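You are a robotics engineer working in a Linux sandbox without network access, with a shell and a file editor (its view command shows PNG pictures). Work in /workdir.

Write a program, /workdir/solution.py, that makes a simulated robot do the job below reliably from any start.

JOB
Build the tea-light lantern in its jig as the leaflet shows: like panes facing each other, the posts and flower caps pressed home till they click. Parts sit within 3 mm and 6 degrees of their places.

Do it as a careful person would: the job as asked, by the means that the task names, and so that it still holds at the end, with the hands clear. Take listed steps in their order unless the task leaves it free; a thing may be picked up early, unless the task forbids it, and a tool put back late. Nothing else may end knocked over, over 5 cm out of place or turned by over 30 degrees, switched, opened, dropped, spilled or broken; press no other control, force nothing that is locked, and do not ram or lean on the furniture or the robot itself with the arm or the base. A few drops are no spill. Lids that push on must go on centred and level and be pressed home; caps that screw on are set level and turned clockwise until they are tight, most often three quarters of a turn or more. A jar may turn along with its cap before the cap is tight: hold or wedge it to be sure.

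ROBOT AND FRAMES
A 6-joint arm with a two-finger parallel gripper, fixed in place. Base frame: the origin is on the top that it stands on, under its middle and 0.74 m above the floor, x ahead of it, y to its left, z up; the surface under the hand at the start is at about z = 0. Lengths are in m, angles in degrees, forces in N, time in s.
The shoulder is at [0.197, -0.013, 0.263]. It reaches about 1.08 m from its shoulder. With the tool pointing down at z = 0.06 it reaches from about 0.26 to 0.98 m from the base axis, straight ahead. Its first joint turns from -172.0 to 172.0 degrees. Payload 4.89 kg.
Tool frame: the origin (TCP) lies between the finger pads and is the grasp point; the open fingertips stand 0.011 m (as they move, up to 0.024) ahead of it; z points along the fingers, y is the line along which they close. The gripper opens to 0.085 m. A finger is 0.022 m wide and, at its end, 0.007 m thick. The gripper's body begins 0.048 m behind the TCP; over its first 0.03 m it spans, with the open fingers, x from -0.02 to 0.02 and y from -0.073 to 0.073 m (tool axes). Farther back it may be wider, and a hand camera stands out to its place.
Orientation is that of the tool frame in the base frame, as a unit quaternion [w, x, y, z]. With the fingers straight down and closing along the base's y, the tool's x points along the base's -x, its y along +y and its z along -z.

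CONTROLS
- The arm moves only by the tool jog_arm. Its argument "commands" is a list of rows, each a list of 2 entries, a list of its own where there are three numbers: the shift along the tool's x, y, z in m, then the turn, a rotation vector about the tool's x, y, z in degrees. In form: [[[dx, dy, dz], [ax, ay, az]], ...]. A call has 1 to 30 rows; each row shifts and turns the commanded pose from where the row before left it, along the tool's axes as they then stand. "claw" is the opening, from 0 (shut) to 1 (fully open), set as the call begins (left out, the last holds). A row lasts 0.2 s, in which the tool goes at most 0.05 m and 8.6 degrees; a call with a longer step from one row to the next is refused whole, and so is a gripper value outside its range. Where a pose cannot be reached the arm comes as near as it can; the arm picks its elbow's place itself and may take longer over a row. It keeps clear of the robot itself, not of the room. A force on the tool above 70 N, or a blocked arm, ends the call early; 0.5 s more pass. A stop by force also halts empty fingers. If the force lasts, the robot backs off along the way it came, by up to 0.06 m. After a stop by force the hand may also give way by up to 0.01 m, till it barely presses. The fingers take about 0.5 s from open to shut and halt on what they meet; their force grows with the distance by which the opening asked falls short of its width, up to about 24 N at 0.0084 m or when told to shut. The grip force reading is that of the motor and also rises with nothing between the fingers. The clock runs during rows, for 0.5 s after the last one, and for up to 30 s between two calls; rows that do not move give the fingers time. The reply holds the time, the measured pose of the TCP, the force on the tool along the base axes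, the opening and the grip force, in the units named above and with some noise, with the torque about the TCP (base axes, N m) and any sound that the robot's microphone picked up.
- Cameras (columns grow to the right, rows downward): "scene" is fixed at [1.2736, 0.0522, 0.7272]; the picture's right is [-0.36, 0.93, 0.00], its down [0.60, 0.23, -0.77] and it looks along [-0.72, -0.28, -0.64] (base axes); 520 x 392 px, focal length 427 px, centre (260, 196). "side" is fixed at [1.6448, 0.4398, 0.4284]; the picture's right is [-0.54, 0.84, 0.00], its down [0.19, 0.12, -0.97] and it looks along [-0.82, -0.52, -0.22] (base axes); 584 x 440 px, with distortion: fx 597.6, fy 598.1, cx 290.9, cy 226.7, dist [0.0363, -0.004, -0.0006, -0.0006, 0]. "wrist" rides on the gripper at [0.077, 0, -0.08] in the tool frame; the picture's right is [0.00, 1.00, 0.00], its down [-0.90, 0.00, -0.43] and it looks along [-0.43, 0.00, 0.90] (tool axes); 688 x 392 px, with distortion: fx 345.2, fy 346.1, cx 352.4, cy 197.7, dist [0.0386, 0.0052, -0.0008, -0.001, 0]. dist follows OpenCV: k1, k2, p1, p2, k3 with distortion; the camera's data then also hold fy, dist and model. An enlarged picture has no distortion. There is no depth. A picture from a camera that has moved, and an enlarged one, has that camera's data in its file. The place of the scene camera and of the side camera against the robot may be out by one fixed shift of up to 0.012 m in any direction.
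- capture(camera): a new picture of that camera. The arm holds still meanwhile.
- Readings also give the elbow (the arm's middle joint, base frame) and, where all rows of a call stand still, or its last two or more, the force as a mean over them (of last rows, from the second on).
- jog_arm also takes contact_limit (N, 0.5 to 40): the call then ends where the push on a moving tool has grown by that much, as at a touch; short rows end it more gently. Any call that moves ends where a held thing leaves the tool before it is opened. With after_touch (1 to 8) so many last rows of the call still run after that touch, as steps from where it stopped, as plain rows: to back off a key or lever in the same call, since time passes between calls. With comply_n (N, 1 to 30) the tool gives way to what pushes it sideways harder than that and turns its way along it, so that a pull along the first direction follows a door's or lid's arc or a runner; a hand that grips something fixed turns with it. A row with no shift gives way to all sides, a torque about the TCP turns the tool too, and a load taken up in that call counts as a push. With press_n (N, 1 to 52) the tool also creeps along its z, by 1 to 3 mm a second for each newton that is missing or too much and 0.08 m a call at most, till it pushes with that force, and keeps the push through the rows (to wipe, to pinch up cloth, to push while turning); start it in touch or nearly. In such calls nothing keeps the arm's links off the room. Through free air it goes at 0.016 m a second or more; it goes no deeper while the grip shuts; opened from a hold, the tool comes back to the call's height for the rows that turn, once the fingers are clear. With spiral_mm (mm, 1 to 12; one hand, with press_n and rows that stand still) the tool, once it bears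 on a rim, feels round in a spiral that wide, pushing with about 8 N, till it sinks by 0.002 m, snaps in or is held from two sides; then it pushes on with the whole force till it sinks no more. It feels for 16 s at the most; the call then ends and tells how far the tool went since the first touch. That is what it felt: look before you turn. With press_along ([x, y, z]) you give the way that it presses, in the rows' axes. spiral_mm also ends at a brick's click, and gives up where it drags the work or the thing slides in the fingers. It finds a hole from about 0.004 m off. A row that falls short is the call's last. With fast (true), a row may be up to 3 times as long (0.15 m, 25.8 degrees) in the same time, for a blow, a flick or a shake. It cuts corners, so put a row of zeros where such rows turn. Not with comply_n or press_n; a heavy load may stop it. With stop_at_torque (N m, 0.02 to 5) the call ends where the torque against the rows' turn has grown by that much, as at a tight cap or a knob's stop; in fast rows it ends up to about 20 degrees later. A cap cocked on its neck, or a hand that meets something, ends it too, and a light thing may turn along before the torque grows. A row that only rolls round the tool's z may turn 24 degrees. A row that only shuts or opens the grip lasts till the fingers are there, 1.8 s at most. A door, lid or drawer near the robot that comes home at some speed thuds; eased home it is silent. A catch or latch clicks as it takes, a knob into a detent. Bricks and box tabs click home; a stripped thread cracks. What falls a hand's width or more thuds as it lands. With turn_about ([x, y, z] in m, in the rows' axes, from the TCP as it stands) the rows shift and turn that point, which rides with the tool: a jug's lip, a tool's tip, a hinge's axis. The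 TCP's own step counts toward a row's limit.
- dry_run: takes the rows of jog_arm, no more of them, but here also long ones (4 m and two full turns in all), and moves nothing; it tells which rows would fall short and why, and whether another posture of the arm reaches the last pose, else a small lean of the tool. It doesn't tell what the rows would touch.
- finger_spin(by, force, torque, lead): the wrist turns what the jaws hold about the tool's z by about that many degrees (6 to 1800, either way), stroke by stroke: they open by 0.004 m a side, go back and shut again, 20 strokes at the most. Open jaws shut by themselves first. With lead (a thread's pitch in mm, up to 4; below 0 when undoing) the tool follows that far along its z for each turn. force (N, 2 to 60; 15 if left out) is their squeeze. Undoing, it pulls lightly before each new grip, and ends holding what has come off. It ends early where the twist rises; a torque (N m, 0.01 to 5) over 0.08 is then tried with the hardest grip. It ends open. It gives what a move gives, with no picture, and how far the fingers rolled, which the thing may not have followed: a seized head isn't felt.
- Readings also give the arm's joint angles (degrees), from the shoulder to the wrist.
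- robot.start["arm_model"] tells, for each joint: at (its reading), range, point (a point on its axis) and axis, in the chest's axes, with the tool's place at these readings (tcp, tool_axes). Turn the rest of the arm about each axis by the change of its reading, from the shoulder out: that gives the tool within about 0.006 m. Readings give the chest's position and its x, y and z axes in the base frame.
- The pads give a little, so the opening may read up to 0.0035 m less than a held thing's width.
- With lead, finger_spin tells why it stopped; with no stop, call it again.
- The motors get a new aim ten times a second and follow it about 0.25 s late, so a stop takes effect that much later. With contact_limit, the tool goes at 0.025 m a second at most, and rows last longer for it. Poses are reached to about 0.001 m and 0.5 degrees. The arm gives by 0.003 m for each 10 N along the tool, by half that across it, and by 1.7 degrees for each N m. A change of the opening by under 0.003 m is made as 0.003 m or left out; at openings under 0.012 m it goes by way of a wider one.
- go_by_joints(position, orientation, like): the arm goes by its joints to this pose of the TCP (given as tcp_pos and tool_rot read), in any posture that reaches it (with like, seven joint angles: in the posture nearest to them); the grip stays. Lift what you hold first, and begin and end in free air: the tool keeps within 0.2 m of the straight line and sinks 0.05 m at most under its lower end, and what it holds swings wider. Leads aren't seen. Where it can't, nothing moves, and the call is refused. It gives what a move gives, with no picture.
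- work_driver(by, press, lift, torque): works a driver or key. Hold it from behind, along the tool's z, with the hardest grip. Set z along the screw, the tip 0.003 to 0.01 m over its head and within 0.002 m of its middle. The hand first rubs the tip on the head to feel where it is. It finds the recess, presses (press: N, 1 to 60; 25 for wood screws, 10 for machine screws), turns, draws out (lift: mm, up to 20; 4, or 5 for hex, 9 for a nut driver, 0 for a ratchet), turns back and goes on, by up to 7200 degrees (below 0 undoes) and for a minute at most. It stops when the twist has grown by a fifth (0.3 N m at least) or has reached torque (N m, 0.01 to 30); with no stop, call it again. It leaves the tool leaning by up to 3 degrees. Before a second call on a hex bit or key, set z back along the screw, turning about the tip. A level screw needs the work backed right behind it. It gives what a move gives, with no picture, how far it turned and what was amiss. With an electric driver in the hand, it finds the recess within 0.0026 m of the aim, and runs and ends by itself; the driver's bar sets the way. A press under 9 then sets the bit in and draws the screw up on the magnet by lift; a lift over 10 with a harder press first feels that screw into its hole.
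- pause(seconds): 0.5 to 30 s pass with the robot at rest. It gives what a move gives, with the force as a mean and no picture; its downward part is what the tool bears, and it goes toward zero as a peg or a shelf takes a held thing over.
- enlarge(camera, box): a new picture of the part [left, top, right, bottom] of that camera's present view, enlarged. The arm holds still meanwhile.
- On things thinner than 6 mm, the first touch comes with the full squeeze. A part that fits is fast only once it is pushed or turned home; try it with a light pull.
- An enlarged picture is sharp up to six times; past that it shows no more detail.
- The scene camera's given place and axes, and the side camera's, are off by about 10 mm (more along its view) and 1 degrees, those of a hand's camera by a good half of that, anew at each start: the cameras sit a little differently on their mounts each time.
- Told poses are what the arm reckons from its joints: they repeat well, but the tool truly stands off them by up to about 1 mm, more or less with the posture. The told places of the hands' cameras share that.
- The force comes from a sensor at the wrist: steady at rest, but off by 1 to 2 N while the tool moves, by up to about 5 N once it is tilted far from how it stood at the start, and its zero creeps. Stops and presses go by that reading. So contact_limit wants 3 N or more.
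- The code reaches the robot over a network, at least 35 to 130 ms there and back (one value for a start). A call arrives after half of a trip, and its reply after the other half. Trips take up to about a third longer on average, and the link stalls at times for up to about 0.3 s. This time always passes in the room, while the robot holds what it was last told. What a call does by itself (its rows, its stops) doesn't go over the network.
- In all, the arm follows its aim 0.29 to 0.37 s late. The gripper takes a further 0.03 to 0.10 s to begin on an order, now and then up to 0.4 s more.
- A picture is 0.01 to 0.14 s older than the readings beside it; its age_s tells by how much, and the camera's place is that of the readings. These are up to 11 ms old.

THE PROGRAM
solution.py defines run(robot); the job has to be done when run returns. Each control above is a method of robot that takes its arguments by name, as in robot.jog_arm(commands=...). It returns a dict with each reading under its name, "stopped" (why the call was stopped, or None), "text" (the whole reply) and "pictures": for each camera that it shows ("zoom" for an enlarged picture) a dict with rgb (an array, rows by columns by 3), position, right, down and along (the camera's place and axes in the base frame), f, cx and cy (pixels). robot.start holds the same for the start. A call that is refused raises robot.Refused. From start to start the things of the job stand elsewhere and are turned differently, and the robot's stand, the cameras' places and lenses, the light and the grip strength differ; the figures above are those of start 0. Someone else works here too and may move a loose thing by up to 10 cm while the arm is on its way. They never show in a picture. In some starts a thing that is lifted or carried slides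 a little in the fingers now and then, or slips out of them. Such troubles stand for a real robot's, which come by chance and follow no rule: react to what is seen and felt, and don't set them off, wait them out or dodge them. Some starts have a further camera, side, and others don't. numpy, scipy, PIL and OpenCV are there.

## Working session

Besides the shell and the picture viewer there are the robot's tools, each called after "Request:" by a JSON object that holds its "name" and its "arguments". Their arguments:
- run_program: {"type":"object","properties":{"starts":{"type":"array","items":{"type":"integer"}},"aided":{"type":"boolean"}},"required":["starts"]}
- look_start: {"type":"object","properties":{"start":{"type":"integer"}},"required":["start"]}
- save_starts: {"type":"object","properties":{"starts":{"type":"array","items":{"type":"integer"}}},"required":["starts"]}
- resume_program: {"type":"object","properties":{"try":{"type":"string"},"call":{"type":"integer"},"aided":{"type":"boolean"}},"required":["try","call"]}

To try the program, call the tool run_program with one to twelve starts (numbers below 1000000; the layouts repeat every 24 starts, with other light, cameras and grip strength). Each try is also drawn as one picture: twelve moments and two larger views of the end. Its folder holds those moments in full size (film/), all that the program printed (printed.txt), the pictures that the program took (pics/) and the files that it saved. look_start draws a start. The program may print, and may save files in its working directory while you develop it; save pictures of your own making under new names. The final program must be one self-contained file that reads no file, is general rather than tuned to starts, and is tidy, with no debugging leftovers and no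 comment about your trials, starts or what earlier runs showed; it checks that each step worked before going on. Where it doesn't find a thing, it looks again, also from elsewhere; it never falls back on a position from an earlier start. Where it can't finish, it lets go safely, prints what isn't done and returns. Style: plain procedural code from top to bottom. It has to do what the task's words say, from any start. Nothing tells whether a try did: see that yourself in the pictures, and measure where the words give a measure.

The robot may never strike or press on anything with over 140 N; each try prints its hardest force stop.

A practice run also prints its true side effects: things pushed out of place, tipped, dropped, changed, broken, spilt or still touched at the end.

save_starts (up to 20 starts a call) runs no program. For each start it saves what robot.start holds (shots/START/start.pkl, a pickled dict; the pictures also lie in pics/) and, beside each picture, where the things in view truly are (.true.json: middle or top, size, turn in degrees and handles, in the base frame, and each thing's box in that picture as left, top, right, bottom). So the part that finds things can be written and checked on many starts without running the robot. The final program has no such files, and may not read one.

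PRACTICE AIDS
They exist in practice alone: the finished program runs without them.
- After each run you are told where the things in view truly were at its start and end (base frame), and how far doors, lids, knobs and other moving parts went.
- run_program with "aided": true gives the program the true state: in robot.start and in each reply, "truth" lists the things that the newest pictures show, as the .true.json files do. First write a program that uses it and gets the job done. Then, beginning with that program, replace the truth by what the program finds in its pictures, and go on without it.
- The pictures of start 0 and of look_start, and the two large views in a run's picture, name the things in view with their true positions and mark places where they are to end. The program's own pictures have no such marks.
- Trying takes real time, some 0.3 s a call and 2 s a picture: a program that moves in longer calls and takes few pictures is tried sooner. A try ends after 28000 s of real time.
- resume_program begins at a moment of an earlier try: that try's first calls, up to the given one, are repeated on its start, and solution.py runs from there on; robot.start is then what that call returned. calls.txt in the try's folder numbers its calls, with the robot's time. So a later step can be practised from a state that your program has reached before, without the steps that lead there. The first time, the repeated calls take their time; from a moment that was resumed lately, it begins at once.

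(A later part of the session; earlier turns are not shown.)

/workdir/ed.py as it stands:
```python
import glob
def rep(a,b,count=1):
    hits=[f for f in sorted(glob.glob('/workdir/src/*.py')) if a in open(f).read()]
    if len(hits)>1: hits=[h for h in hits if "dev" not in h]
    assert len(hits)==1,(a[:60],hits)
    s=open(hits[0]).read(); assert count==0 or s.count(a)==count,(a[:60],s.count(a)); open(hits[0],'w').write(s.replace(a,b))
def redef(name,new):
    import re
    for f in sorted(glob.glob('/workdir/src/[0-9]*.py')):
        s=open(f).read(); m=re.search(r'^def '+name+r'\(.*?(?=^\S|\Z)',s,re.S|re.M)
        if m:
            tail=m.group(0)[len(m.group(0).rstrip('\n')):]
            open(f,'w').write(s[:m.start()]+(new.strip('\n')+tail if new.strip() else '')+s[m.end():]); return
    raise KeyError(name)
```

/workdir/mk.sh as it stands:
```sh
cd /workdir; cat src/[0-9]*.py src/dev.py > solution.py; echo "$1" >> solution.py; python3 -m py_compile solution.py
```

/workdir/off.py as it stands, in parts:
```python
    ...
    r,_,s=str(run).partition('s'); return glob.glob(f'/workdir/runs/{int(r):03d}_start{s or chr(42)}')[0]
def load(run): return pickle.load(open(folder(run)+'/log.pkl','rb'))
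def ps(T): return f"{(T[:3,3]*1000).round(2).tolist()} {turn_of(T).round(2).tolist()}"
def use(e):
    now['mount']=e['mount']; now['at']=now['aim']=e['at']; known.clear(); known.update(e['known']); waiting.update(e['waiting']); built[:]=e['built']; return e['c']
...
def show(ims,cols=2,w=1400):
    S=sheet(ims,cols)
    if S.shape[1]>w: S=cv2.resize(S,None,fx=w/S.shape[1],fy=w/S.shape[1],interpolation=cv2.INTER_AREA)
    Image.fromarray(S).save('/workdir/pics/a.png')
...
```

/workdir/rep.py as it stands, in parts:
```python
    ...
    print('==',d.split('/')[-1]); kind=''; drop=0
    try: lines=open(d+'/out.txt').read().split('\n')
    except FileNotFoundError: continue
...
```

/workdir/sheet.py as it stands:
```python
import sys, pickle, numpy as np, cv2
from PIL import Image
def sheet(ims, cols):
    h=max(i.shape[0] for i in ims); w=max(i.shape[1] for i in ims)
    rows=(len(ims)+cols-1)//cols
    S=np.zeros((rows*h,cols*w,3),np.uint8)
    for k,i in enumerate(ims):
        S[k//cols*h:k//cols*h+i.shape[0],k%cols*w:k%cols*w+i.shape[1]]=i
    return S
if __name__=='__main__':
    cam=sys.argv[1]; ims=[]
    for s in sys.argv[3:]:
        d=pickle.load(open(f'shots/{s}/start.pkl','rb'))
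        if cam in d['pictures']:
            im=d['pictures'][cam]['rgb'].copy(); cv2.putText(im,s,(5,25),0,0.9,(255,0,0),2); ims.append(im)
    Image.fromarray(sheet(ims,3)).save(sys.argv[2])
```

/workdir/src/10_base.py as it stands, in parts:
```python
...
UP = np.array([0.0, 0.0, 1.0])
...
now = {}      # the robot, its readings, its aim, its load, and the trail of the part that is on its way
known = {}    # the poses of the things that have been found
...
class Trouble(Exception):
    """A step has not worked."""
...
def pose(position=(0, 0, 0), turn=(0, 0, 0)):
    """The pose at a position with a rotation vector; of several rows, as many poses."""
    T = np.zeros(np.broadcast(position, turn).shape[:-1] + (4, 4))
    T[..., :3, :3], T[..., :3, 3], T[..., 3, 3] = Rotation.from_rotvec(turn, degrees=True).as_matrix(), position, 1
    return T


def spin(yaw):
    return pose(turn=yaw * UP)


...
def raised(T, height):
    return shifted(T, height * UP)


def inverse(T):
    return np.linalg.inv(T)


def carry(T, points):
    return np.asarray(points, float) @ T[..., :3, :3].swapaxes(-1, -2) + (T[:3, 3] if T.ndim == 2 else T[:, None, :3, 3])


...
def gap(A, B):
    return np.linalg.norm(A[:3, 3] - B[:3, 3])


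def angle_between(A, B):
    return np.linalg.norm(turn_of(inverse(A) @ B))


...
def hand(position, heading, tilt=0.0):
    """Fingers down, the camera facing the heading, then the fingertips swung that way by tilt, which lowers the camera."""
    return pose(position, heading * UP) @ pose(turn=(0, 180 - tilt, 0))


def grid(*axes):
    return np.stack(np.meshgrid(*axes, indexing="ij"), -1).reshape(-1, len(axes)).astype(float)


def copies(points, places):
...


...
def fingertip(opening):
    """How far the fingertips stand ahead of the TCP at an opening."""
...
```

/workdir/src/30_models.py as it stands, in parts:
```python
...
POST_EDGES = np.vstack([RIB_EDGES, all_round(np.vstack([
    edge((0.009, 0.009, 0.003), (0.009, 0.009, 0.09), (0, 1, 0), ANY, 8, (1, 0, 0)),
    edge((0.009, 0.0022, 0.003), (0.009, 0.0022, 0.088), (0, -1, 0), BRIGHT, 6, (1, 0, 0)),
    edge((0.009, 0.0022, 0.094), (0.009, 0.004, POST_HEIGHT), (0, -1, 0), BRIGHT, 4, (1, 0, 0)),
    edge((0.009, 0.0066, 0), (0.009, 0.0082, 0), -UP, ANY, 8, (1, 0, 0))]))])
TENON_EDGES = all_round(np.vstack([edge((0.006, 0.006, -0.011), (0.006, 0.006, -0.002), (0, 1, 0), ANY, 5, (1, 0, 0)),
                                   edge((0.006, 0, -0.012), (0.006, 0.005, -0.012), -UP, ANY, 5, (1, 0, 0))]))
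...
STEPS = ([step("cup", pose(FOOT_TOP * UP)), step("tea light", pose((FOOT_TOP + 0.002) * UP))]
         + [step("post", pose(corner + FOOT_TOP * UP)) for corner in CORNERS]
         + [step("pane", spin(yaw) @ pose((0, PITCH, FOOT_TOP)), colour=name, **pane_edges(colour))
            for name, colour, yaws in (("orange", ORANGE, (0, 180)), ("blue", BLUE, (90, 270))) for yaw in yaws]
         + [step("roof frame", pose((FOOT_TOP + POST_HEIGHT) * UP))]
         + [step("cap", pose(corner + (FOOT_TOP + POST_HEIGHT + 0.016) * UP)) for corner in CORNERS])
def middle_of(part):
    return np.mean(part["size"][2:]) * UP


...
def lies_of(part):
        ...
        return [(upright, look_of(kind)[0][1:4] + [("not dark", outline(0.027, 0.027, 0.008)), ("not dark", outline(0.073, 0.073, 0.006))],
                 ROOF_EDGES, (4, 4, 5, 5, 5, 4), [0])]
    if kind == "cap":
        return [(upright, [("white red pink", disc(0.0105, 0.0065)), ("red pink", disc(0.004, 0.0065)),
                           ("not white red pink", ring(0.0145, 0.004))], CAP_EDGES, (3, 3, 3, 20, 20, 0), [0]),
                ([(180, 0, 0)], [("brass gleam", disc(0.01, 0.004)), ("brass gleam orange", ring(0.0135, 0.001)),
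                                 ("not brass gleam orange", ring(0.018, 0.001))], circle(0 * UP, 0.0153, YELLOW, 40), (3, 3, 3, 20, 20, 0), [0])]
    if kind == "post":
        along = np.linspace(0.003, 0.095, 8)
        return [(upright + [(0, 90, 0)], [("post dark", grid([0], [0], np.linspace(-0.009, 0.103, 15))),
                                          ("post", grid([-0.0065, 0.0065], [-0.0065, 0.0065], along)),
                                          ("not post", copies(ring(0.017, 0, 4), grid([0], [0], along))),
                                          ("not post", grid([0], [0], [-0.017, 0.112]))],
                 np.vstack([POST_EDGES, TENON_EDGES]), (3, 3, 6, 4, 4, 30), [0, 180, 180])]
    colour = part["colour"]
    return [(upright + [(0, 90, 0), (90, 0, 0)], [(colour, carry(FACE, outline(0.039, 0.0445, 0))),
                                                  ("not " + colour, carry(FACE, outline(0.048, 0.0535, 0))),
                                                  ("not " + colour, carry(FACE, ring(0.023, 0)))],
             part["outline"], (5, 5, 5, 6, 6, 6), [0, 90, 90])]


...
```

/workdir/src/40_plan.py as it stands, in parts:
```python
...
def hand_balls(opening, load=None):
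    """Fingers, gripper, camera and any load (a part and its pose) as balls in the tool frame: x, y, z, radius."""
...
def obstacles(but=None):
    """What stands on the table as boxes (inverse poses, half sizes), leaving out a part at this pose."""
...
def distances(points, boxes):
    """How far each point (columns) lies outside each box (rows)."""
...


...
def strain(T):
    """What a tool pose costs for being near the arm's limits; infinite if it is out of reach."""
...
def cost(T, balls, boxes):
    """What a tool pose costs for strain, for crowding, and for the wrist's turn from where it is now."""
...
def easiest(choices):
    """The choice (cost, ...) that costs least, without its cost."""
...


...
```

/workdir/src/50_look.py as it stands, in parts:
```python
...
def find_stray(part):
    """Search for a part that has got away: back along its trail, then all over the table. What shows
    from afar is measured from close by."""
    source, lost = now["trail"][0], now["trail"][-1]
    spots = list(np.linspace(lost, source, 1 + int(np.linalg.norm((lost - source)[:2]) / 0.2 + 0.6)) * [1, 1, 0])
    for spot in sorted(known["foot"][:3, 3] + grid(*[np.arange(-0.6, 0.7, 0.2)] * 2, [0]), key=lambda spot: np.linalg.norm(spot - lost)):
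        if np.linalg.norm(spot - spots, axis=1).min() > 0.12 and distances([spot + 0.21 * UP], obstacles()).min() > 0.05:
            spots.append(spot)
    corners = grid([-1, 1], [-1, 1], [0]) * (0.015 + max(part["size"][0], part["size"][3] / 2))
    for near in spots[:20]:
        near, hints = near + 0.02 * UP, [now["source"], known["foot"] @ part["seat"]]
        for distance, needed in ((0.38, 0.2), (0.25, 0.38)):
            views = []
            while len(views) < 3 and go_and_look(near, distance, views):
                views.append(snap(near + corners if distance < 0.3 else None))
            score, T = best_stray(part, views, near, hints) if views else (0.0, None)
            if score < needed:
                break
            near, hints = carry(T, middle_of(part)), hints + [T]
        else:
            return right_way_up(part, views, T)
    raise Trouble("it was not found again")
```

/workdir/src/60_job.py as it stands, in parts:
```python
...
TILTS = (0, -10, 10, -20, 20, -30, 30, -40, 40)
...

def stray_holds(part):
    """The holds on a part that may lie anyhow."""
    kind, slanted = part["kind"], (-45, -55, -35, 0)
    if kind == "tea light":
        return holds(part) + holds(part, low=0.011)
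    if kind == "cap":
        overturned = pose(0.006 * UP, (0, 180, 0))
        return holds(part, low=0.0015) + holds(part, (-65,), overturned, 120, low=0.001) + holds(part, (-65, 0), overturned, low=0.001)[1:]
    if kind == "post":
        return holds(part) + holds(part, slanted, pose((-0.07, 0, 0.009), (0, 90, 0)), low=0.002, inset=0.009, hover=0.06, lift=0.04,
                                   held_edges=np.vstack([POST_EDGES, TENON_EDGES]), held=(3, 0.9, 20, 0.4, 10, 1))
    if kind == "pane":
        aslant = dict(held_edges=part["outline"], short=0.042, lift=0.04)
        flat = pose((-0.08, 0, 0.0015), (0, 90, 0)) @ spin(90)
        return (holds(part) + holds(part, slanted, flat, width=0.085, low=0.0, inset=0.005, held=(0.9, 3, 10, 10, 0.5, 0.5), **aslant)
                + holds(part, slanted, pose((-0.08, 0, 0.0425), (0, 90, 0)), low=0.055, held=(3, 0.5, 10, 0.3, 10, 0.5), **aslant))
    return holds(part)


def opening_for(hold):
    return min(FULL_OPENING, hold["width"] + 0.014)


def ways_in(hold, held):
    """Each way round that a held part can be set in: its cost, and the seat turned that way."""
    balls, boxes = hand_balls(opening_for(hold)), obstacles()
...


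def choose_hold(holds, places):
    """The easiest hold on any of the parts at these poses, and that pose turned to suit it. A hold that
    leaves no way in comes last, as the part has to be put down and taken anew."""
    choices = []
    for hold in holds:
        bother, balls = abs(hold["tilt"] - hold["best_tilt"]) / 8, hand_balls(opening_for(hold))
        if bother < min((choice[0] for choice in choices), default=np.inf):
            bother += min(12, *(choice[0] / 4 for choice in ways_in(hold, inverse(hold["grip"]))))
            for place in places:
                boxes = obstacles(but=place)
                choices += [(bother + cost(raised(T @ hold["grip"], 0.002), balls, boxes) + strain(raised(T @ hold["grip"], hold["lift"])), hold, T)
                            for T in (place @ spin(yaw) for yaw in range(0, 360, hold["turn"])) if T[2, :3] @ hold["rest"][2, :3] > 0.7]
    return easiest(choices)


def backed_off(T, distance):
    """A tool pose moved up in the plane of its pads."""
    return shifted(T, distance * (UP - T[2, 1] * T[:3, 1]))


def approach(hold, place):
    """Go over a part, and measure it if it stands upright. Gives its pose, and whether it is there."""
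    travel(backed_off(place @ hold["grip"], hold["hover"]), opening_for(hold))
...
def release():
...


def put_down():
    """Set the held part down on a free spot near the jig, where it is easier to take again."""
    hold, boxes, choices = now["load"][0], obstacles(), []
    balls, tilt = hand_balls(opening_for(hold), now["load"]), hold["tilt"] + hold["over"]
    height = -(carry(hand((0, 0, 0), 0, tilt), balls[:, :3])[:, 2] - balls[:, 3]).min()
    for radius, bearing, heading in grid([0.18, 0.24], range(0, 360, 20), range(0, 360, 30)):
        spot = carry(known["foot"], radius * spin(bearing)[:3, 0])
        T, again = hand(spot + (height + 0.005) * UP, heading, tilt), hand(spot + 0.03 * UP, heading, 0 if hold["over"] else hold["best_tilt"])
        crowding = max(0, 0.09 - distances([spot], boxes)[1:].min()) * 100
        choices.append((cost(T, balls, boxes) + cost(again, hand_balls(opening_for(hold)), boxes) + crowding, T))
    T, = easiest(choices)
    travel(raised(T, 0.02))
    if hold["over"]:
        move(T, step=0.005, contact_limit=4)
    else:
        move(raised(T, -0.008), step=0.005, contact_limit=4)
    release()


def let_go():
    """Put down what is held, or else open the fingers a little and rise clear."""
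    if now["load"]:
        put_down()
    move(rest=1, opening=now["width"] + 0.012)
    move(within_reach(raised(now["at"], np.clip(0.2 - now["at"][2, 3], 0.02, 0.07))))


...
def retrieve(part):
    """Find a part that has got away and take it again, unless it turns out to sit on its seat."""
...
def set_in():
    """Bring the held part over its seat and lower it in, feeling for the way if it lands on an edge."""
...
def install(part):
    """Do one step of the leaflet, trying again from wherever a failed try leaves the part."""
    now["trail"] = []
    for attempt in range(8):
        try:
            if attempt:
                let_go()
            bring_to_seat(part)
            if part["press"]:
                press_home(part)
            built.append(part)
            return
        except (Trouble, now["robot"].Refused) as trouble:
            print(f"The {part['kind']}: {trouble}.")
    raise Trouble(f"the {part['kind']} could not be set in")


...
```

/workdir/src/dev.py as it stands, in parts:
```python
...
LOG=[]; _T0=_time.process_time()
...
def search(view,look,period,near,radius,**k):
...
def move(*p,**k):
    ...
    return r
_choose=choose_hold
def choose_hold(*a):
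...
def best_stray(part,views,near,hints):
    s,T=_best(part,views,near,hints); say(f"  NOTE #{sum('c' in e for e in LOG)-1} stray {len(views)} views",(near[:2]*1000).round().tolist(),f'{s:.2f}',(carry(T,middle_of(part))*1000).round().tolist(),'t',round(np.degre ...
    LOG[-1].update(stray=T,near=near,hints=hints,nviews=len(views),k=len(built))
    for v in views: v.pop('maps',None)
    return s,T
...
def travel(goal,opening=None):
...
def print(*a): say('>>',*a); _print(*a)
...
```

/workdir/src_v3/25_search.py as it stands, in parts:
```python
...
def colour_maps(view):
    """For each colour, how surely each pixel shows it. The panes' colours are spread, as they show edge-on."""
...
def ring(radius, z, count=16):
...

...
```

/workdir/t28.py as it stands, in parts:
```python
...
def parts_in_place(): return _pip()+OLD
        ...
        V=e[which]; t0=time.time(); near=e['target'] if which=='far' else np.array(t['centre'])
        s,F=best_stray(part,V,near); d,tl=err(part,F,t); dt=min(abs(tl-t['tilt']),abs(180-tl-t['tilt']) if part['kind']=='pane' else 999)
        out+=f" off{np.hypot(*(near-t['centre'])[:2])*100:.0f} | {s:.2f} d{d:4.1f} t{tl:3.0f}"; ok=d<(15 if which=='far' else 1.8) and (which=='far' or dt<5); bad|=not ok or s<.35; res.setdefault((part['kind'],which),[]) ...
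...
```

```bash
cd /workdir && python3 rep.py 26 | awk '/==/{n=0} {n++} n<32' | cut -c1-150
```

```text
== 026_start24
post  59 ! thud [0.4961,-0.1453,0.2679]
post  59 DROP from [496.0,-146.0,20.0]
post  59 [([0.452,-0.189,0.023],105),([0.443,-0.13,0.068],0),([0.39,-0.114,0.068],0),([0.338,-0.098,0.068],0),([0.417,-0.122,0.01],0)]
post  59 [([0.452,-0.189,0.023],105),([0.443,-0.13,0.068],0),([0.39,-0.114,0.068],0),([0.338,-0.098,0.068],0),([0.417,-0.122,0.01],0)]
post  59 >> The post: DEV drop.
post  67 #16 is_seated [-7.8,3.0,0.0] [0.0,0.0,0.0] 0.16 
post  82 NOTE #19 stray 3 views [496.0,-145.0] 0.55 [452.0,-189.0,22.0] t 105 | true-est [-0.7,-0.1,-0.0] t105
post  100 NOTE #22 stray 3 views [452.0,-189.0] 0.61 [452.0,-189.0,23.0] t 105 | true-est [0.2,-0.1,0.1] t105
post  100 NOTE grip [ 477. -150.] tilt 0.0 low 0.002 roll 67 stretch 0.331 room [ 1. 8. 11.]
post  119 >> The post: the hand has no room or reach for it.
post  133 #23 is_seated [5.1,7.2,0.0] [0.0,0.0,0.0] 0.23 
post  144 NOTE #26 stray 3 views [670.0,-77.0] 0.21 [618.0,-250.0,28.0] t 161 | true-est [-198.0,-10.4,-41.8] t90
post  162 NOTE #29 stray 3 views [618.0,-250.0] 0.16 [711.0,-274.0,14.0] t 17 | true-est [-212.0,-54.1,41.4] t90
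post  179 NOTE #32 stray 3 views [477.0,-150.0] 0.26 [474.0,-278.0,21.0] t 99 | true-est [-23.2,-27.7,-154.5] t0
post  196 NOTE #35 stray 3 views [474.0,-278.0] 0.21 [479.0,-316.0,2.0] t 15 | true-est [-164.2,-27.9,111.2] t0
post  215 NOTE #38 stray 3 views [750.0,115.0] 0.49 [669.0,-55.0,8.0] t 90 | true-est [-0.5,0.7,-0.4] t90
post  231 NOTE #41 stray 3 views [669.0,-55.0] 0.55 [670.0,-55.0,9.0] t 90 | true-est [0.3,0.4,-0.3] t90
post  231 NOTE grip [670. -8.] tilt -45.0 low 0.002 roll 46 stretch 0.558 room [ 4. 55. 67.]
post  272 set_in spiral False [-0.6,2.1,9.5] 114.3 [-1.2,-4.6,7.9]
post  297 set_in spiral False [0.1,0.5,9.5] 112.8 [-3.3,-4.7,8.5]
post  300 #44 measure_load [-0.0,-0.2,1.4] [-0.0,1.6,0.1] 0.80 | true-est [-0.6,0.5,1.3] t4
post  321 set_in spiral False [-0.8,1.1,9.5] 111.2 [-0.1,-4.4,7.9]
post  323 >> The post: it would not go in.
post  338 #45 is_seated [5.0,2.3,0.0] [0.0,0.0,0.0] 0.20 
post  349 NOTE #48 stray 3 views [592.0,-49.0] 0.30 [550.0,-215.0,3.0] t 99 | true-est [64.0,-55.9,-125.1] t0
post  367 NOTE #51 stray 3 views [550.0,-215.0] 0.21 [517.0,-213.0,31.0] t 171 | true-est [-99.7,29.4,-54.4] t0
post  383 NOTE #54 stray 3 views [670.0,-8.0] 0.47 [605.0,-27.0,9.0] t 90 | true-est [-0.0,0.8,-0.8] t90
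post  400 NOTE #57 stray 3 views [605.0,-27.0] 0.51 [605.0,-27.0,9.0] t 90 | true-est [-0.1,0.7,-0.6] t90
post  400 NOTE grip [629. 14.] tilt -45.0 low 0.002 roll 76 stretch 0.374 room [ 4. 29. 36.]
post  419 #58 measure_load [-0.3,0.2,-1.8] [0.1,-1.5,0.1] 0.77 | true-est [-0.4,0.5,1.3] t1
== 026_start25
post  69 ! thud [0.4343,-0.2909,0.2663]
post  69 DROP from [402.0,-294.0,20.0]
post  69 [([0.487,-0.305,0.036],90),([0.347,-0.302,0.068],0),([0.293,-0.31,0.068],0),([0.238,-0.318,0.068],0)]
post  69 [([0.487,-0.305,0.036],90),([0.347,-0.302,0.068],0),([0.293,-0.31,0.068],0),([0.238,-0.318,0.068],0)]
post  69 >> The post: DEV drop.
post  78 #17 is_seated [-2.1,3.2,0.0] [0.0,0.0,0.0] 0.10 
post  90 NOTE #20 stray 3 views [434.0,-291.0] 0.48 [487.0,-306.0,35.0] t 91 | true-est [-0.7,0.4,-0.4] t90
post  108 NOTE #23 stray 3 views [487.0,-306.0] 0.55 [487.0,-305.0,36.0] t 90 | true-est [0.2,0.1,-0.2] t90
post  108 NOTE grip [ 443. -289.] tilt -45.0 low 0.002 roll -16 stretch 0.635 room [ 4. 10. 10.]
post  129 #24 measure_load [0.6,0.1,-1.7] [-0.1,-2.0,-0.1] 0.84 | true-est [-0.1,0.2,1.1] t0
post  151 set_in spiral False [-1.5,-2.0,8.5] 113.4 [3.6,2.8,9.9]
post  170 set_in spiral False [-4.0,-3.3,6.0] 111.0 [2.5,1.9,9.8]
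post  188 set_in spiral False [-5.7,-2.5,2.7] 107.9 [-1.2,0.0,9.5]
post  194 #25 is_seated [2.1,-4.6,0.0] [0.0,0.0,0.0] 0.18 
post  194 >> The post: it does not sit right.
post  198 #26 is_seated [1.9,-4.5,0.0] [0.0,0.0,0.0] 0.18 
post  209 NOTE #29 stray 3 views [575.0,-239.0] 0.51 [693.0,-236.0,9.0] t 89 | true-est [-0.0,0.6,-1.2] t90
post  232 NOTE #32 stray 3 views [693.0,-236.0] 0.55 [692.0,-236.0,9.0] t 90 | true-est [0.3,0.0,-0.9] t90
post  232 NOTE grip [ 670. -278.] tilt -45.0 low 0.002 roll -71 stretch 0.622 room [ 5. 32. 34.]
post  275 set_in spiral False [-1.4,-1.6,8.8] 112.8 [2.7,2.3,11.1]
post  294 set_in spiral False [-3.9,-0.1,6.7] 111.0 [-0.8,-1.3,8.9]
post  312 set_in spiral False [-3.0,2.9,4.7] 109.0 [-2.4,-2.0,9.2]
post  331 set_in spiral False [-0.6,4.7,2.9] 107.0 [0.7,4.0,10.3]
post  337 #34 is_seated [2.8,-3.7,0.0] [0.0,0.0,0.0] 0.19 
post  337 >> The post: it does not sit right.
post  341 #35 is_seated [3.0,-3.8,0.0] [0.0,0.0,0.0] 0.19 
post  352 NOTE #38 stray 3 views [579.0,-234.0] 0.60 [682.0,-254.0,9.0] t 90 | true-est [0.0,-0.7,0.1] t90
post  374 NOTE #41 stray 3 views [682.0,-254.0] 0.57 [681.0,-254.0,9.0] t 90 | true-est [0.4,-0.2,-0.1] t90
post  374 NOTE grip [ 677. -207.] tilt -45.0 low 0.002 roll 30 stretch 0.691 room [ 4. 17. 18.]
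post  397 #42 measure_load [-0.2,0.1,-0.9] [0.1,-2.2,-0.0] 0.76 | true-est [0.5,-0.5,0.7] t1
== 026_start26
post  66 ! thud [0.4379,-0.1885,0.2668]
post  66 DROP from [406.0,-177.0,20.0]
post  66 [([0.522,-0.125,0.009],90),([0.354,-0.16,0.068],0),([0.301,-0.144,0.068],0),([0.249,-0.128,0.068],0),([0.327,-0.152,0.01],0)]
post  66 [([0.522,-0.125,0.009],90),([0.354,-0.16,0.068],0),([0.301,-0.144,0.068],0),([0.249,-0.128,0.068],0),([0.327,-0.152,0.01],0)]
post  66 >> The post: DEV drop.
post  75 #16 is_seated [2.6,2.6,0.0] [0.0,0.0,0.0] 0.21 
post  87 NOTE #19 stray 3 views [438.0,-188.0] 0.23 [474.0,-280.0,27.0] t 87 | true-est [22.2,-46.3,155.0] t90
post  106 NOTE #22 stray 3 views [474.0,-280.0] 0.23 [475.0,-294.0,23.0] t 99 | true-est [-47.8,-48.1,-162.2] t90
post  123 NOTE #25 stray 3 views [350.0,-286.0] 0.24 [474.0,-300.0,19.0] t 88 | true-est [5.8,49.0,-175.0] t90
post  142 NOTE #28 stray 3 views [474.0,-300.0] 0.30 [475.0,-301.0,18.0] t 87 | true-est [0.2,49.3,-175.3] t90
post  160 NOTE #31 stray 3 views [350.0,-86.0] 0.30 [474.0,-274.0,23.0] t 95 | true-est [26.2,46.1,-147.9] t90
post  179 NOTE #34 stray 3 views [474.0,-274.0] 0.23 [485.0,-319.0,-1.0] t 167 | true-est [-183.1,-64.0,-40.4] t90
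post  196 NOTE #37 stray 3 views [550.0,-286.0] 0.21 [548.0,-364.0,24.0] t 106 | true-est [106.0,215.8,-14.3] t90
post  215 NOTE #40 stray 3 views [548.0,-364.0] 0.23 [540.0,-356.0,25.0] t 96 | true-est [83.3,-213.3,36.1] t90
post  232 NOTE #43 stray 3 views [550.0,-86.0] 0.26 [627.0,-281.0,22.0] t 82 | true-est [5.5,103.9,157.5] t90
post  252 NOTE #46 stray 3 views [627.0,-281.0] 0.20 [617.0,-289.0,1.0] t 100 | true-est [-33.5,-91.8,162.9] t90
post  272 NOTE #49 stray 3 views [150.0,-286.0] 0.10 [249.0,-140.0,38.0] t 173 | true-est [13.7,-5.8,-28.8] t0
post  285 NOTE #52 stray 3 views [150.0,-86.0] 0.04 [406.0,-178.0,69.0] t 2 | true-est [-52.3,-16.2,1.2] t0
post  306 NOTE #55 stray 3 views [350.0,-486.0] 0.15 [550.0,-364.0,16.0] t 76 | true-est [-48.2,-235.7,-1.5] t90
post  328 NOTE #58 stray 3 views [350.0,114.0] 0.13 [483.0,-83.0,30.0] t 31 | true-est [6.4,-42.4,-43.1] t90
post  348 NOTE #61 stray 3 views [550.0,-486.0] 0.21 [542.0,-365.0,15.0] t 107 | true-est [-82.4,-220.4,50.8] t90
post  366 NOTE #64 stray 3 views [542.0,-365.0] 0.22 [559.0,-357.0,19.0] t 93 | true-est [-72.9,-223.9,-1.1] t90
post  385 NOTE #67 stray 3 views [550.0,114.0] 0.27 [522.0,-125.0,9.0] t 89 | true-est [0.4,0.0,-0.4] t90
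post  402 NOTE #70 stray 3 views [522.0,-125.0] 0.60 [522.0,-125.0,9.0] t 90 | true-est [0.4,0.3,-0.3] t90
post  402 >> The post: the hand has no room or reach for it.
post  412 #71 is_seated [2.2,-7.6,0.0] [0.0,0.0,0.0] 0.19 
post  424 NOTE #74 stray 3 views [485.0,-96.0] 0.48 [521.0,-127.0,9.0] t 91 | true-est [-0.1,1.5,-0.6] t90
post  442 NOTE #77 stray 3 views [521.0,-127.0] 0.52 [522.0,-126.0,9.0] t 90 | true-est [0.3,0.4,-0.6] t90
post  442 >> The post: the hand has no room or reach for it.
post  452 #78 is_seated [2.5,-7.8,0.0] [0.0,0.0,0.0] 0.21 
```

```bash
cd /workdir && cat > t31.py <<'E'
from off import *
def views_at(L,n):
    S=[e for e in L]; e=S[n]; use(e); return e,[S[k]['c'] for k in range(n-e['nviews']+1,n+1)]
if __name__=='__main__':
    ims=[]
    for a in sys.argv[1:]:
        r,n=a.split(':'); e,V=views_at(load(r),int(n))
        for v in V:
            m=colour_maps(v); im=v['rgb'].copy(); ims.append(im)
        ims.append(np.uint8(255*np.stack([m['post'],m['dark'],m['wood']],-1)))
    show(ims,4,1800)
E
python3 t31.py 26s24:26 26s24:48 26s26:19 26s26:43
```

```text
Traceback (most recent call last):
  File "/workdir/t31.py", line 7, in <module>
    r,n=a.split(':'); e,V=views_at(load(r),int(n))
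                          ~~~~~~~~^^^^^^^^^^^^^^^^
  File "/workdir/t31.py", line 3, in views_at
    S=[e for e in L]; e=S[n]; use(e); return e,[S[k]['c'] for k in range(n-e['nviews']+1,n+1)]
                                                                           ~^^^^^^^^^^
KeyError: 'nviews'
```

View /workdir/pics/a.png

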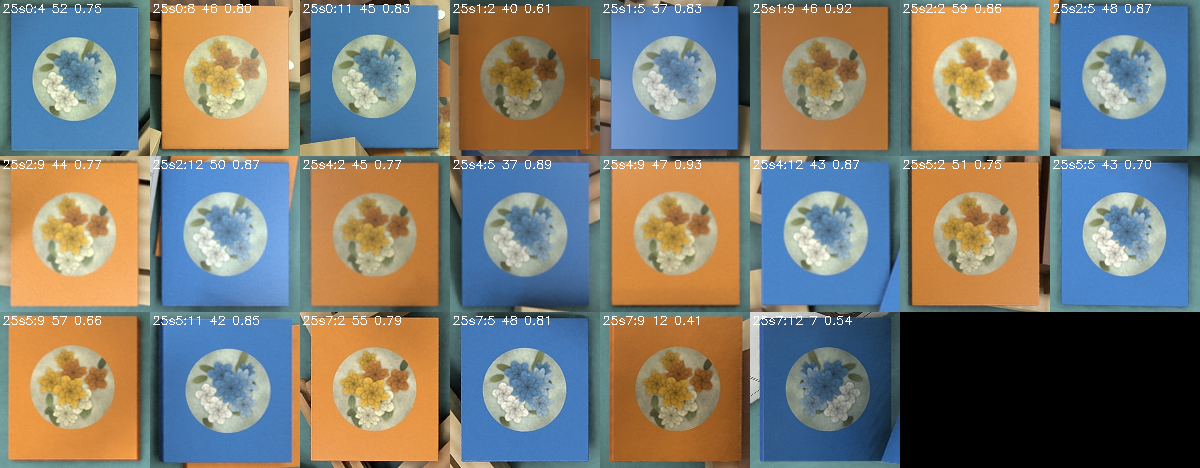

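```bash
cd /workdir && python3 - <<'E'
from ed import *
rep("    LOG[-1].update(stray=T,","    [e for e in LOG if 'c' in e][-1].update(stray=T,")
E
sed -i "s/e\['nviews'\]/e.get('nviews',3)/" t31.py; python3 t31.py 26s24:26 26s24:48 26s26:19 26s26:43
```

```text
(no output)
```

View /workdir/pics/a.png

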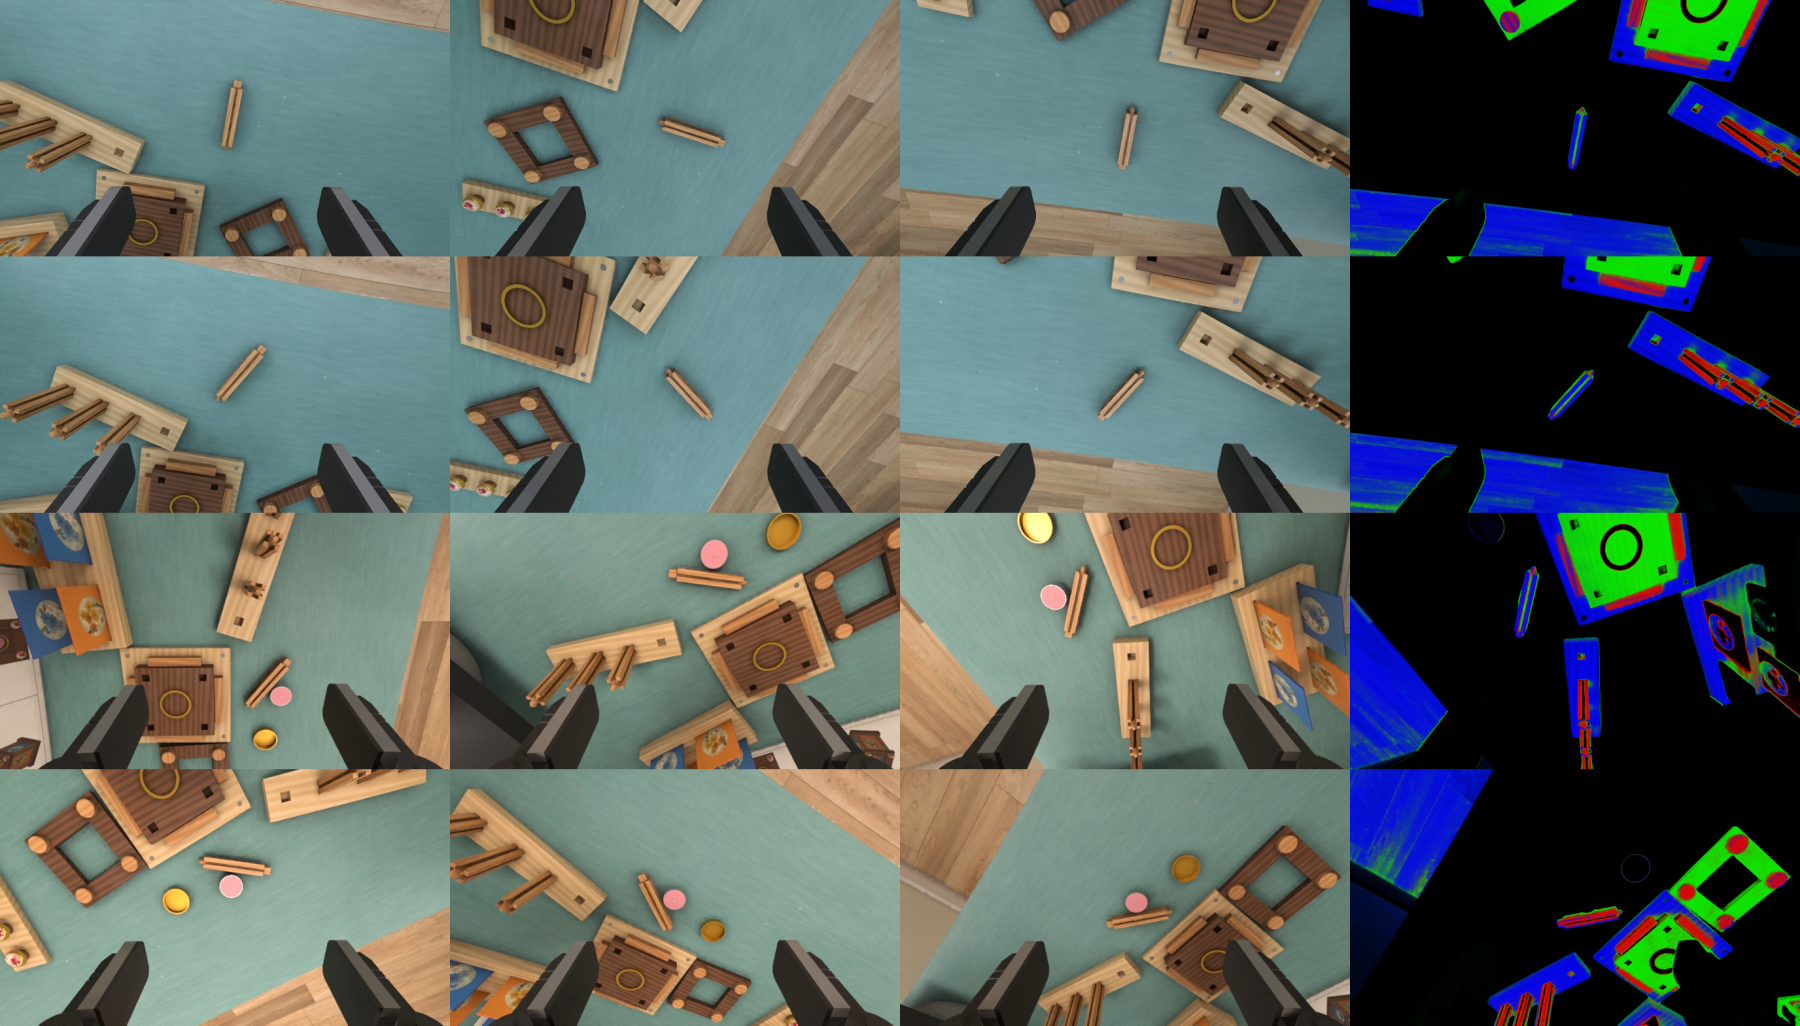

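```bash
cd /workdir && python3 - <<'E'
from ed import *
rep('''        along = np.linspace(0.003, 0.095, 8)
        return [(upright + [(0, 90, 0)], [("post dark", grid([0], [0], np.linspace(-0.009, 0.103, 15))),
                                          ("post", grid([-0.0065, 0.0065], [-0.0065, 0.0065], along)),
                                          ("not post", copies(ring(0.017, 0, 4), grid([0], [0], along))),
                                          ("not post", grid([0], [0], [-0.017, 0.112]))],
                 np.vstack([POST_EDGES, TENON_EDGES]), (3, 3, 6, 4, 4, 30), [0, 180, 180])]
''','''        along = grid([0], [0], np.linspace(0.003, 0.095, 8))
        return [(upright + [(0, 90, 0)], [(inside + " dark", grid([0], [0], np.linspace(-0.009, 0.103, 15))),
                                          (inside, copies(grid([-0.0065, 0.0065], [-0.0065, 0.0065], [0]), along)),
                                          (outside, copies(ring(0.017, 0, 4), along)), (outside, grid([0], [0], [-0.017, 0.112]))],
                 np.vstack([POST_EDGES, TENON_EDGES]), (3, 3, 6, 4, 4, 30), [0, 180, 180])
                for inside, outside in (("post", "not post"), ("post wood", "not post wood dark"))]
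''')
E
cat > t32.py <<'E'
from t31 import *
import re,time
def cases(run,kind):
    for d in sorted(glob.glob(f'/workdir/runs/{run:03d}_start*')):
        L=pickle.load(open(d+'/log.pkl','rb')); k=None
        for l in open(d+'/out.txt'):
            m=re.search(r'#(\d+) stray (\d) views (\[.*?\]) ([\d.]+) (\[.*?\])',l)
            if m:
                n=int(m.group(1)); e=L[n]; part=STEPS[e['step']]
                if part['kind']!=kind: continue
                use(e); V=[L[k]['c'] for k in range(n-int(m.group(2))+1,n+1)]; near=np.r_[np.array(eval(m.group(3)))/1000,.02]
                T=[t for t in e['truth'] or [] if (part.get('colour','')+' '+kind.split()[0]).strip() in t['name'].replace('tea','') or kind in t['name'] and 'stand' not in t['name']]
                T=[t for t in T if 'stand' not in t['name'] and all(np.linalg.norm(t['centre']-carry(P,middle_of(part)))>.008 for kk,P in parts_in_place() if kk==kind)]
                yield d.split('/')[-1],n,part,V,near,T,float(m.group(4)),e
if __name__=='__main__':
  for name,n,part,V,near,T,old,e in cases(int(sys.argv[1]),sys.argv[2]):
    far='dist' in V[0]; t0=time.time()
    off=min([np.hypot(*(t['centre']-near)[:2]) for t in T],default=9)
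    if off>.17 and len(sys.argv)<4: continue
    s,F=best_stray(part,V,near,[]); d=min([np.linalg.norm(t['centre']-carry(F,middle_of(part))) for t in T],default=9)
    if len(sys.argv)>3 and off<.17: continue
    print(name,n,'far' if far else 'near',f'off {off*100:.0f} old {old} new {s:.2f} d {d*1000:.0f} {time.time()-t0:.0f}s',flush=True)
    for v in V: v.pop('maps',None)
E
python3 t32.py 26 post | awk '{ if ($11>3 || $9<0.45) print; else n++ } END {print n, "good"}' & sed -i 's/best_stray(part,V,near)/best_stray(part,V,near,[])/' t28.py; python3 t28.py post > /tmp/a.txt; wait; cat /tmp/a.txt
```

```text
026_start24 67 far off 6 old 0.41 new 0.41 d 0 7s
026_start24 74 far off 5 old 0.42 new 0.41 d 1 7s
026_start24 81 far off 5 old 0.41 new 0.41 d 1 7s
026_start24 88 far off 5 old 0.4 new 0.39 d 0 7s
026_start24 95 far off 5 old 0.42 new 0.41 d 1 7s
026_start24 102 far off 5 old 0.39 new 0.23 d 202 7s
026_start24 105 near off 0 old 0.43 new 0.43 d 1 6s
026_start24 109 far off 5 old 0.38 new 0.36 d 0 7s
026_start25 58 far off 2 old 0.32 new 0.32 d 1 8s
026_start25 65 far off 5 old 0.39 new 0.39 d 1 8s
026_start25 72 far off 5 old 0.4 new 0.25 d 7 7s
026_start25 79 far off 5 old 0.39 new 0.31 d 5 7s
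026_start25 86 far off 5 old 0.39 new 0.39 d 1 7s
026_start25 93 far off 5 old 0.4 new 0.40 d 1 7s
026_start25 100 far off 5 old 0.4 new 0.40 d 1 8s
026_start26 22 near off 16 old 0.23 new 0.25 d 165 7s
026_start26 34 near off 16 old 0.23 new 0.24 d 200 7s
44 good
25s1:4  post  t90  off13 | 0.20 d60.2 t 13 off0 | 0.55 d 0.4 t 90 7s
25s4:11 post  t111 off12 | 0.47 d 1.0 t111 off0 | 0.21 d69.4 t 75 7s
('post', 'far') 16 of 17 scores [0.35 0.38 0.47]
('post', 'near') 16 of 17 scores [0.5  0.52 0.57]
```

```bash
cd /workdir && cat > e13.py <<'E'
from ed import *
redef('holds','''
def holds(part, tilts=TILTS, rests=(np.eye(4),), bother=0, over=None, **changes):
    """The holds at these tilts of the tool on a part that rests in one of these poses, the best first.
    With over, the part is not set in but put down, turned over by that angle. A tilted finger
    holds a flat part with its lower corner."""
    part, result = dict(part, over=over, **changes), []
    tip = fingertip(part["width"])
    for tilt, side in grid(tilts, part["sides"]):
        corner = np.clip(tilt / 3000, -0.006, 0.006) * (part["inset"] < 0.01)
        T = hand((0, side, 0), 0, tilt) @ pose((-corner, 0, part["inset"] - tip))
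        T = raised(T, part["low"] - carry(T, grid([-0.011, 0.011], [0], [tip]))[:, 2].min())
        result += [dict(part, tilt=tilt, rest=rest, grip=inverse(rest) @ T, bother=bother + abs(tilt - tilts[0]) / 8 + k / 2)
                   for k, rest in enumerate(rests)]
    return result
''')
redef('stray_holds','''
def stray_holds(part):
    """The holds on a part that may lie anyhow. The last of them only move it to where the first can be taken."""
    def lying(height, places, yaws=(0,)):
        return [spin(yaw) @ pose((-z, 0, height), (0, 90, 0)) for z in places for yaw in yaws]

    kind, slanted = part["kind"], (-45, -55, -35)
    if kind == "tea light":
        return holds(part) + holds(part, bother=2, low=0.011)
    if kind == "cap":
        overturned, usual = [pose(0.006 * UP, (0, 180, 0))], holds(part, low=0.0015)
        return usual + holds(part, (-65,), overturned, 0, 120, low=0.001) + holds(part, TILTS, overturned, 10, 0, low=0.001)
    if kind == "post":
        low = dict(low=0.002, inset=0.009, hover=0.06, lift=0.04)
        best = holds(part, slanted, lying(0.009, (0.07, 0.085, 0.055)), 0, 90, **low)
        others = holds(part, (0, -25), lying(0.009, (0.05, 0.03, 0.07, 0.01, 0.09), (0, 180)), 10, 0, then=best[0], **low)
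        return holds(part) + best + others
    if kind == "pane":
        aslant = dict(held_edges=part["outline"], short=0.042, lift=0.04)
        flat = dict(aslant, width=0.085, low=0.0, inset=0.005, held=(0.9, 3, 10, 10, 0.5, 0.5))
        best = holds(part, slanted, [T @ spin(90) for T in lying(0.0015, [0.08])], **flat)
        others = holds(part, (0, -25), [T @ spin(90) for T in lying(0.0015, (0.048, 0.075, 0.02), (0, 180))], 10, 0, then=best[0], **flat)
        return holds(part) + best + others + holds(part, slanted, lying(0.0425, [0.08]), low=0.055, held=(3, 0.5, 10, 0.3, 10, 0.5), **aslant)
    return holds(part)
''')
redef('choose_hold','''
def choose_hold(holds, places):
    """The easiest hold on any of the parts at these poses, and that pose turned to suit it.
    What has been tried on this part already is not readily tried again."""
    choices = []
    for hold in holds:
        bother, balls = hold["bother"], hand_balls(opening_for(hold))
        if bother < min((choice[0] for choice in choices), default=np.inf):
            if hold["over"] is None:
                bother += min(12, *(choice[0] / 4 for choice in ways_in(hold, inverse(hold["grip"]))))
            for place in places:
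                boxes = obstacles(but=place)
                for T in (place @ spin(yaw) for yaw in range(0, 360, hold["turn"])):
                    if T[2, :3] @ hold["rest"][2, :3] > 0.7:
                        grasp = T @ hold["grip"]
                        repeats = sum(gap(grasp, old) < 0.012 and angle_between(grasp, old) < 25 for old in now["tried"])
                        choices.append((bother + 4 * repeats + cost(raised(grasp, 0.002), balls, boxes)
                                        + strain(raised(grasp, hold["lift"])), hold, T))
    hold, T = easiest(choices)
    now["tried"].append(T @ hold["grip"])
    return hold, T
''')
redef('put_down','''
def put_down():
    """Set the held part down on a free spot near the jig, where it is easy to take again."""
    (hold, held), boxes, choices = now["load"], obstacles(), []
    balls, over = hand_balls(opening_for(hold), now["load"]), hold["over"] or 0
    height = -(carry(hand((0, 0, 0), 0, hold["tilt"] + over), balls[:, :3])[:, 2] - balls[:, 3]).min()
    for radius, bearing, heading in grid([0.18, 0.24], range(0, 360, 20), range(0, 360, 30)):
        spot = carry(known["foot"], radius * spin(bearing)[:3, 0])
        T = hand(spot + (height + 0.005) * UP, heading, hold["tilt"] + over)
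        later = cost(T @ held @ hold.get("then", hold)["grip"], hand_balls(opening_for(hold)), boxes)
        choices.append((cost(T, balls, boxes) + later + 100 * max(0, 0.09 - distances([spot], boxes)[1:].min()), T))
    T, = easiest(choices)
    travel(raised(T, 0.015))
    move(raised(T, 0 if over > 90 else -0.008), step=0.004, contact_limit=3)
    now["source"] = now["at"] @ held
    release()
''')
rep('''    now["trail"] = []
    for attempt''','''    now.update(trail=[], tried=[])
    for attempt''')
rep('''    if now["load"]:
        set_in()
''','''    while now["load"] and now["load"][0]["over"] is not None:
        put_down()
        retrieve(part)
    if now["load"]:
        set_in()
''')
rep('''    while now["load"] and now["load"][0]["over"] is not None:
        put_down()
        retrieve(part)
''','''    if now["load"] and now["load"][0]["over"] is not None:
        raise Trouble("it has to be put down and taken anew")
''')
rep("(0.25, 0.38)","(0.25, 0.36)")
rep('''        choices.append((cost(T, balls, boxes) + later''','''        choices.append((cost(T, balls, boxes) + later''')
E
python3 e13.py; bash mk.sh "ONLY=[2,3,4,5]; DROPS={2:.3,3:.5,4:.6,5:.4}"
```

```text
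(no output)
```

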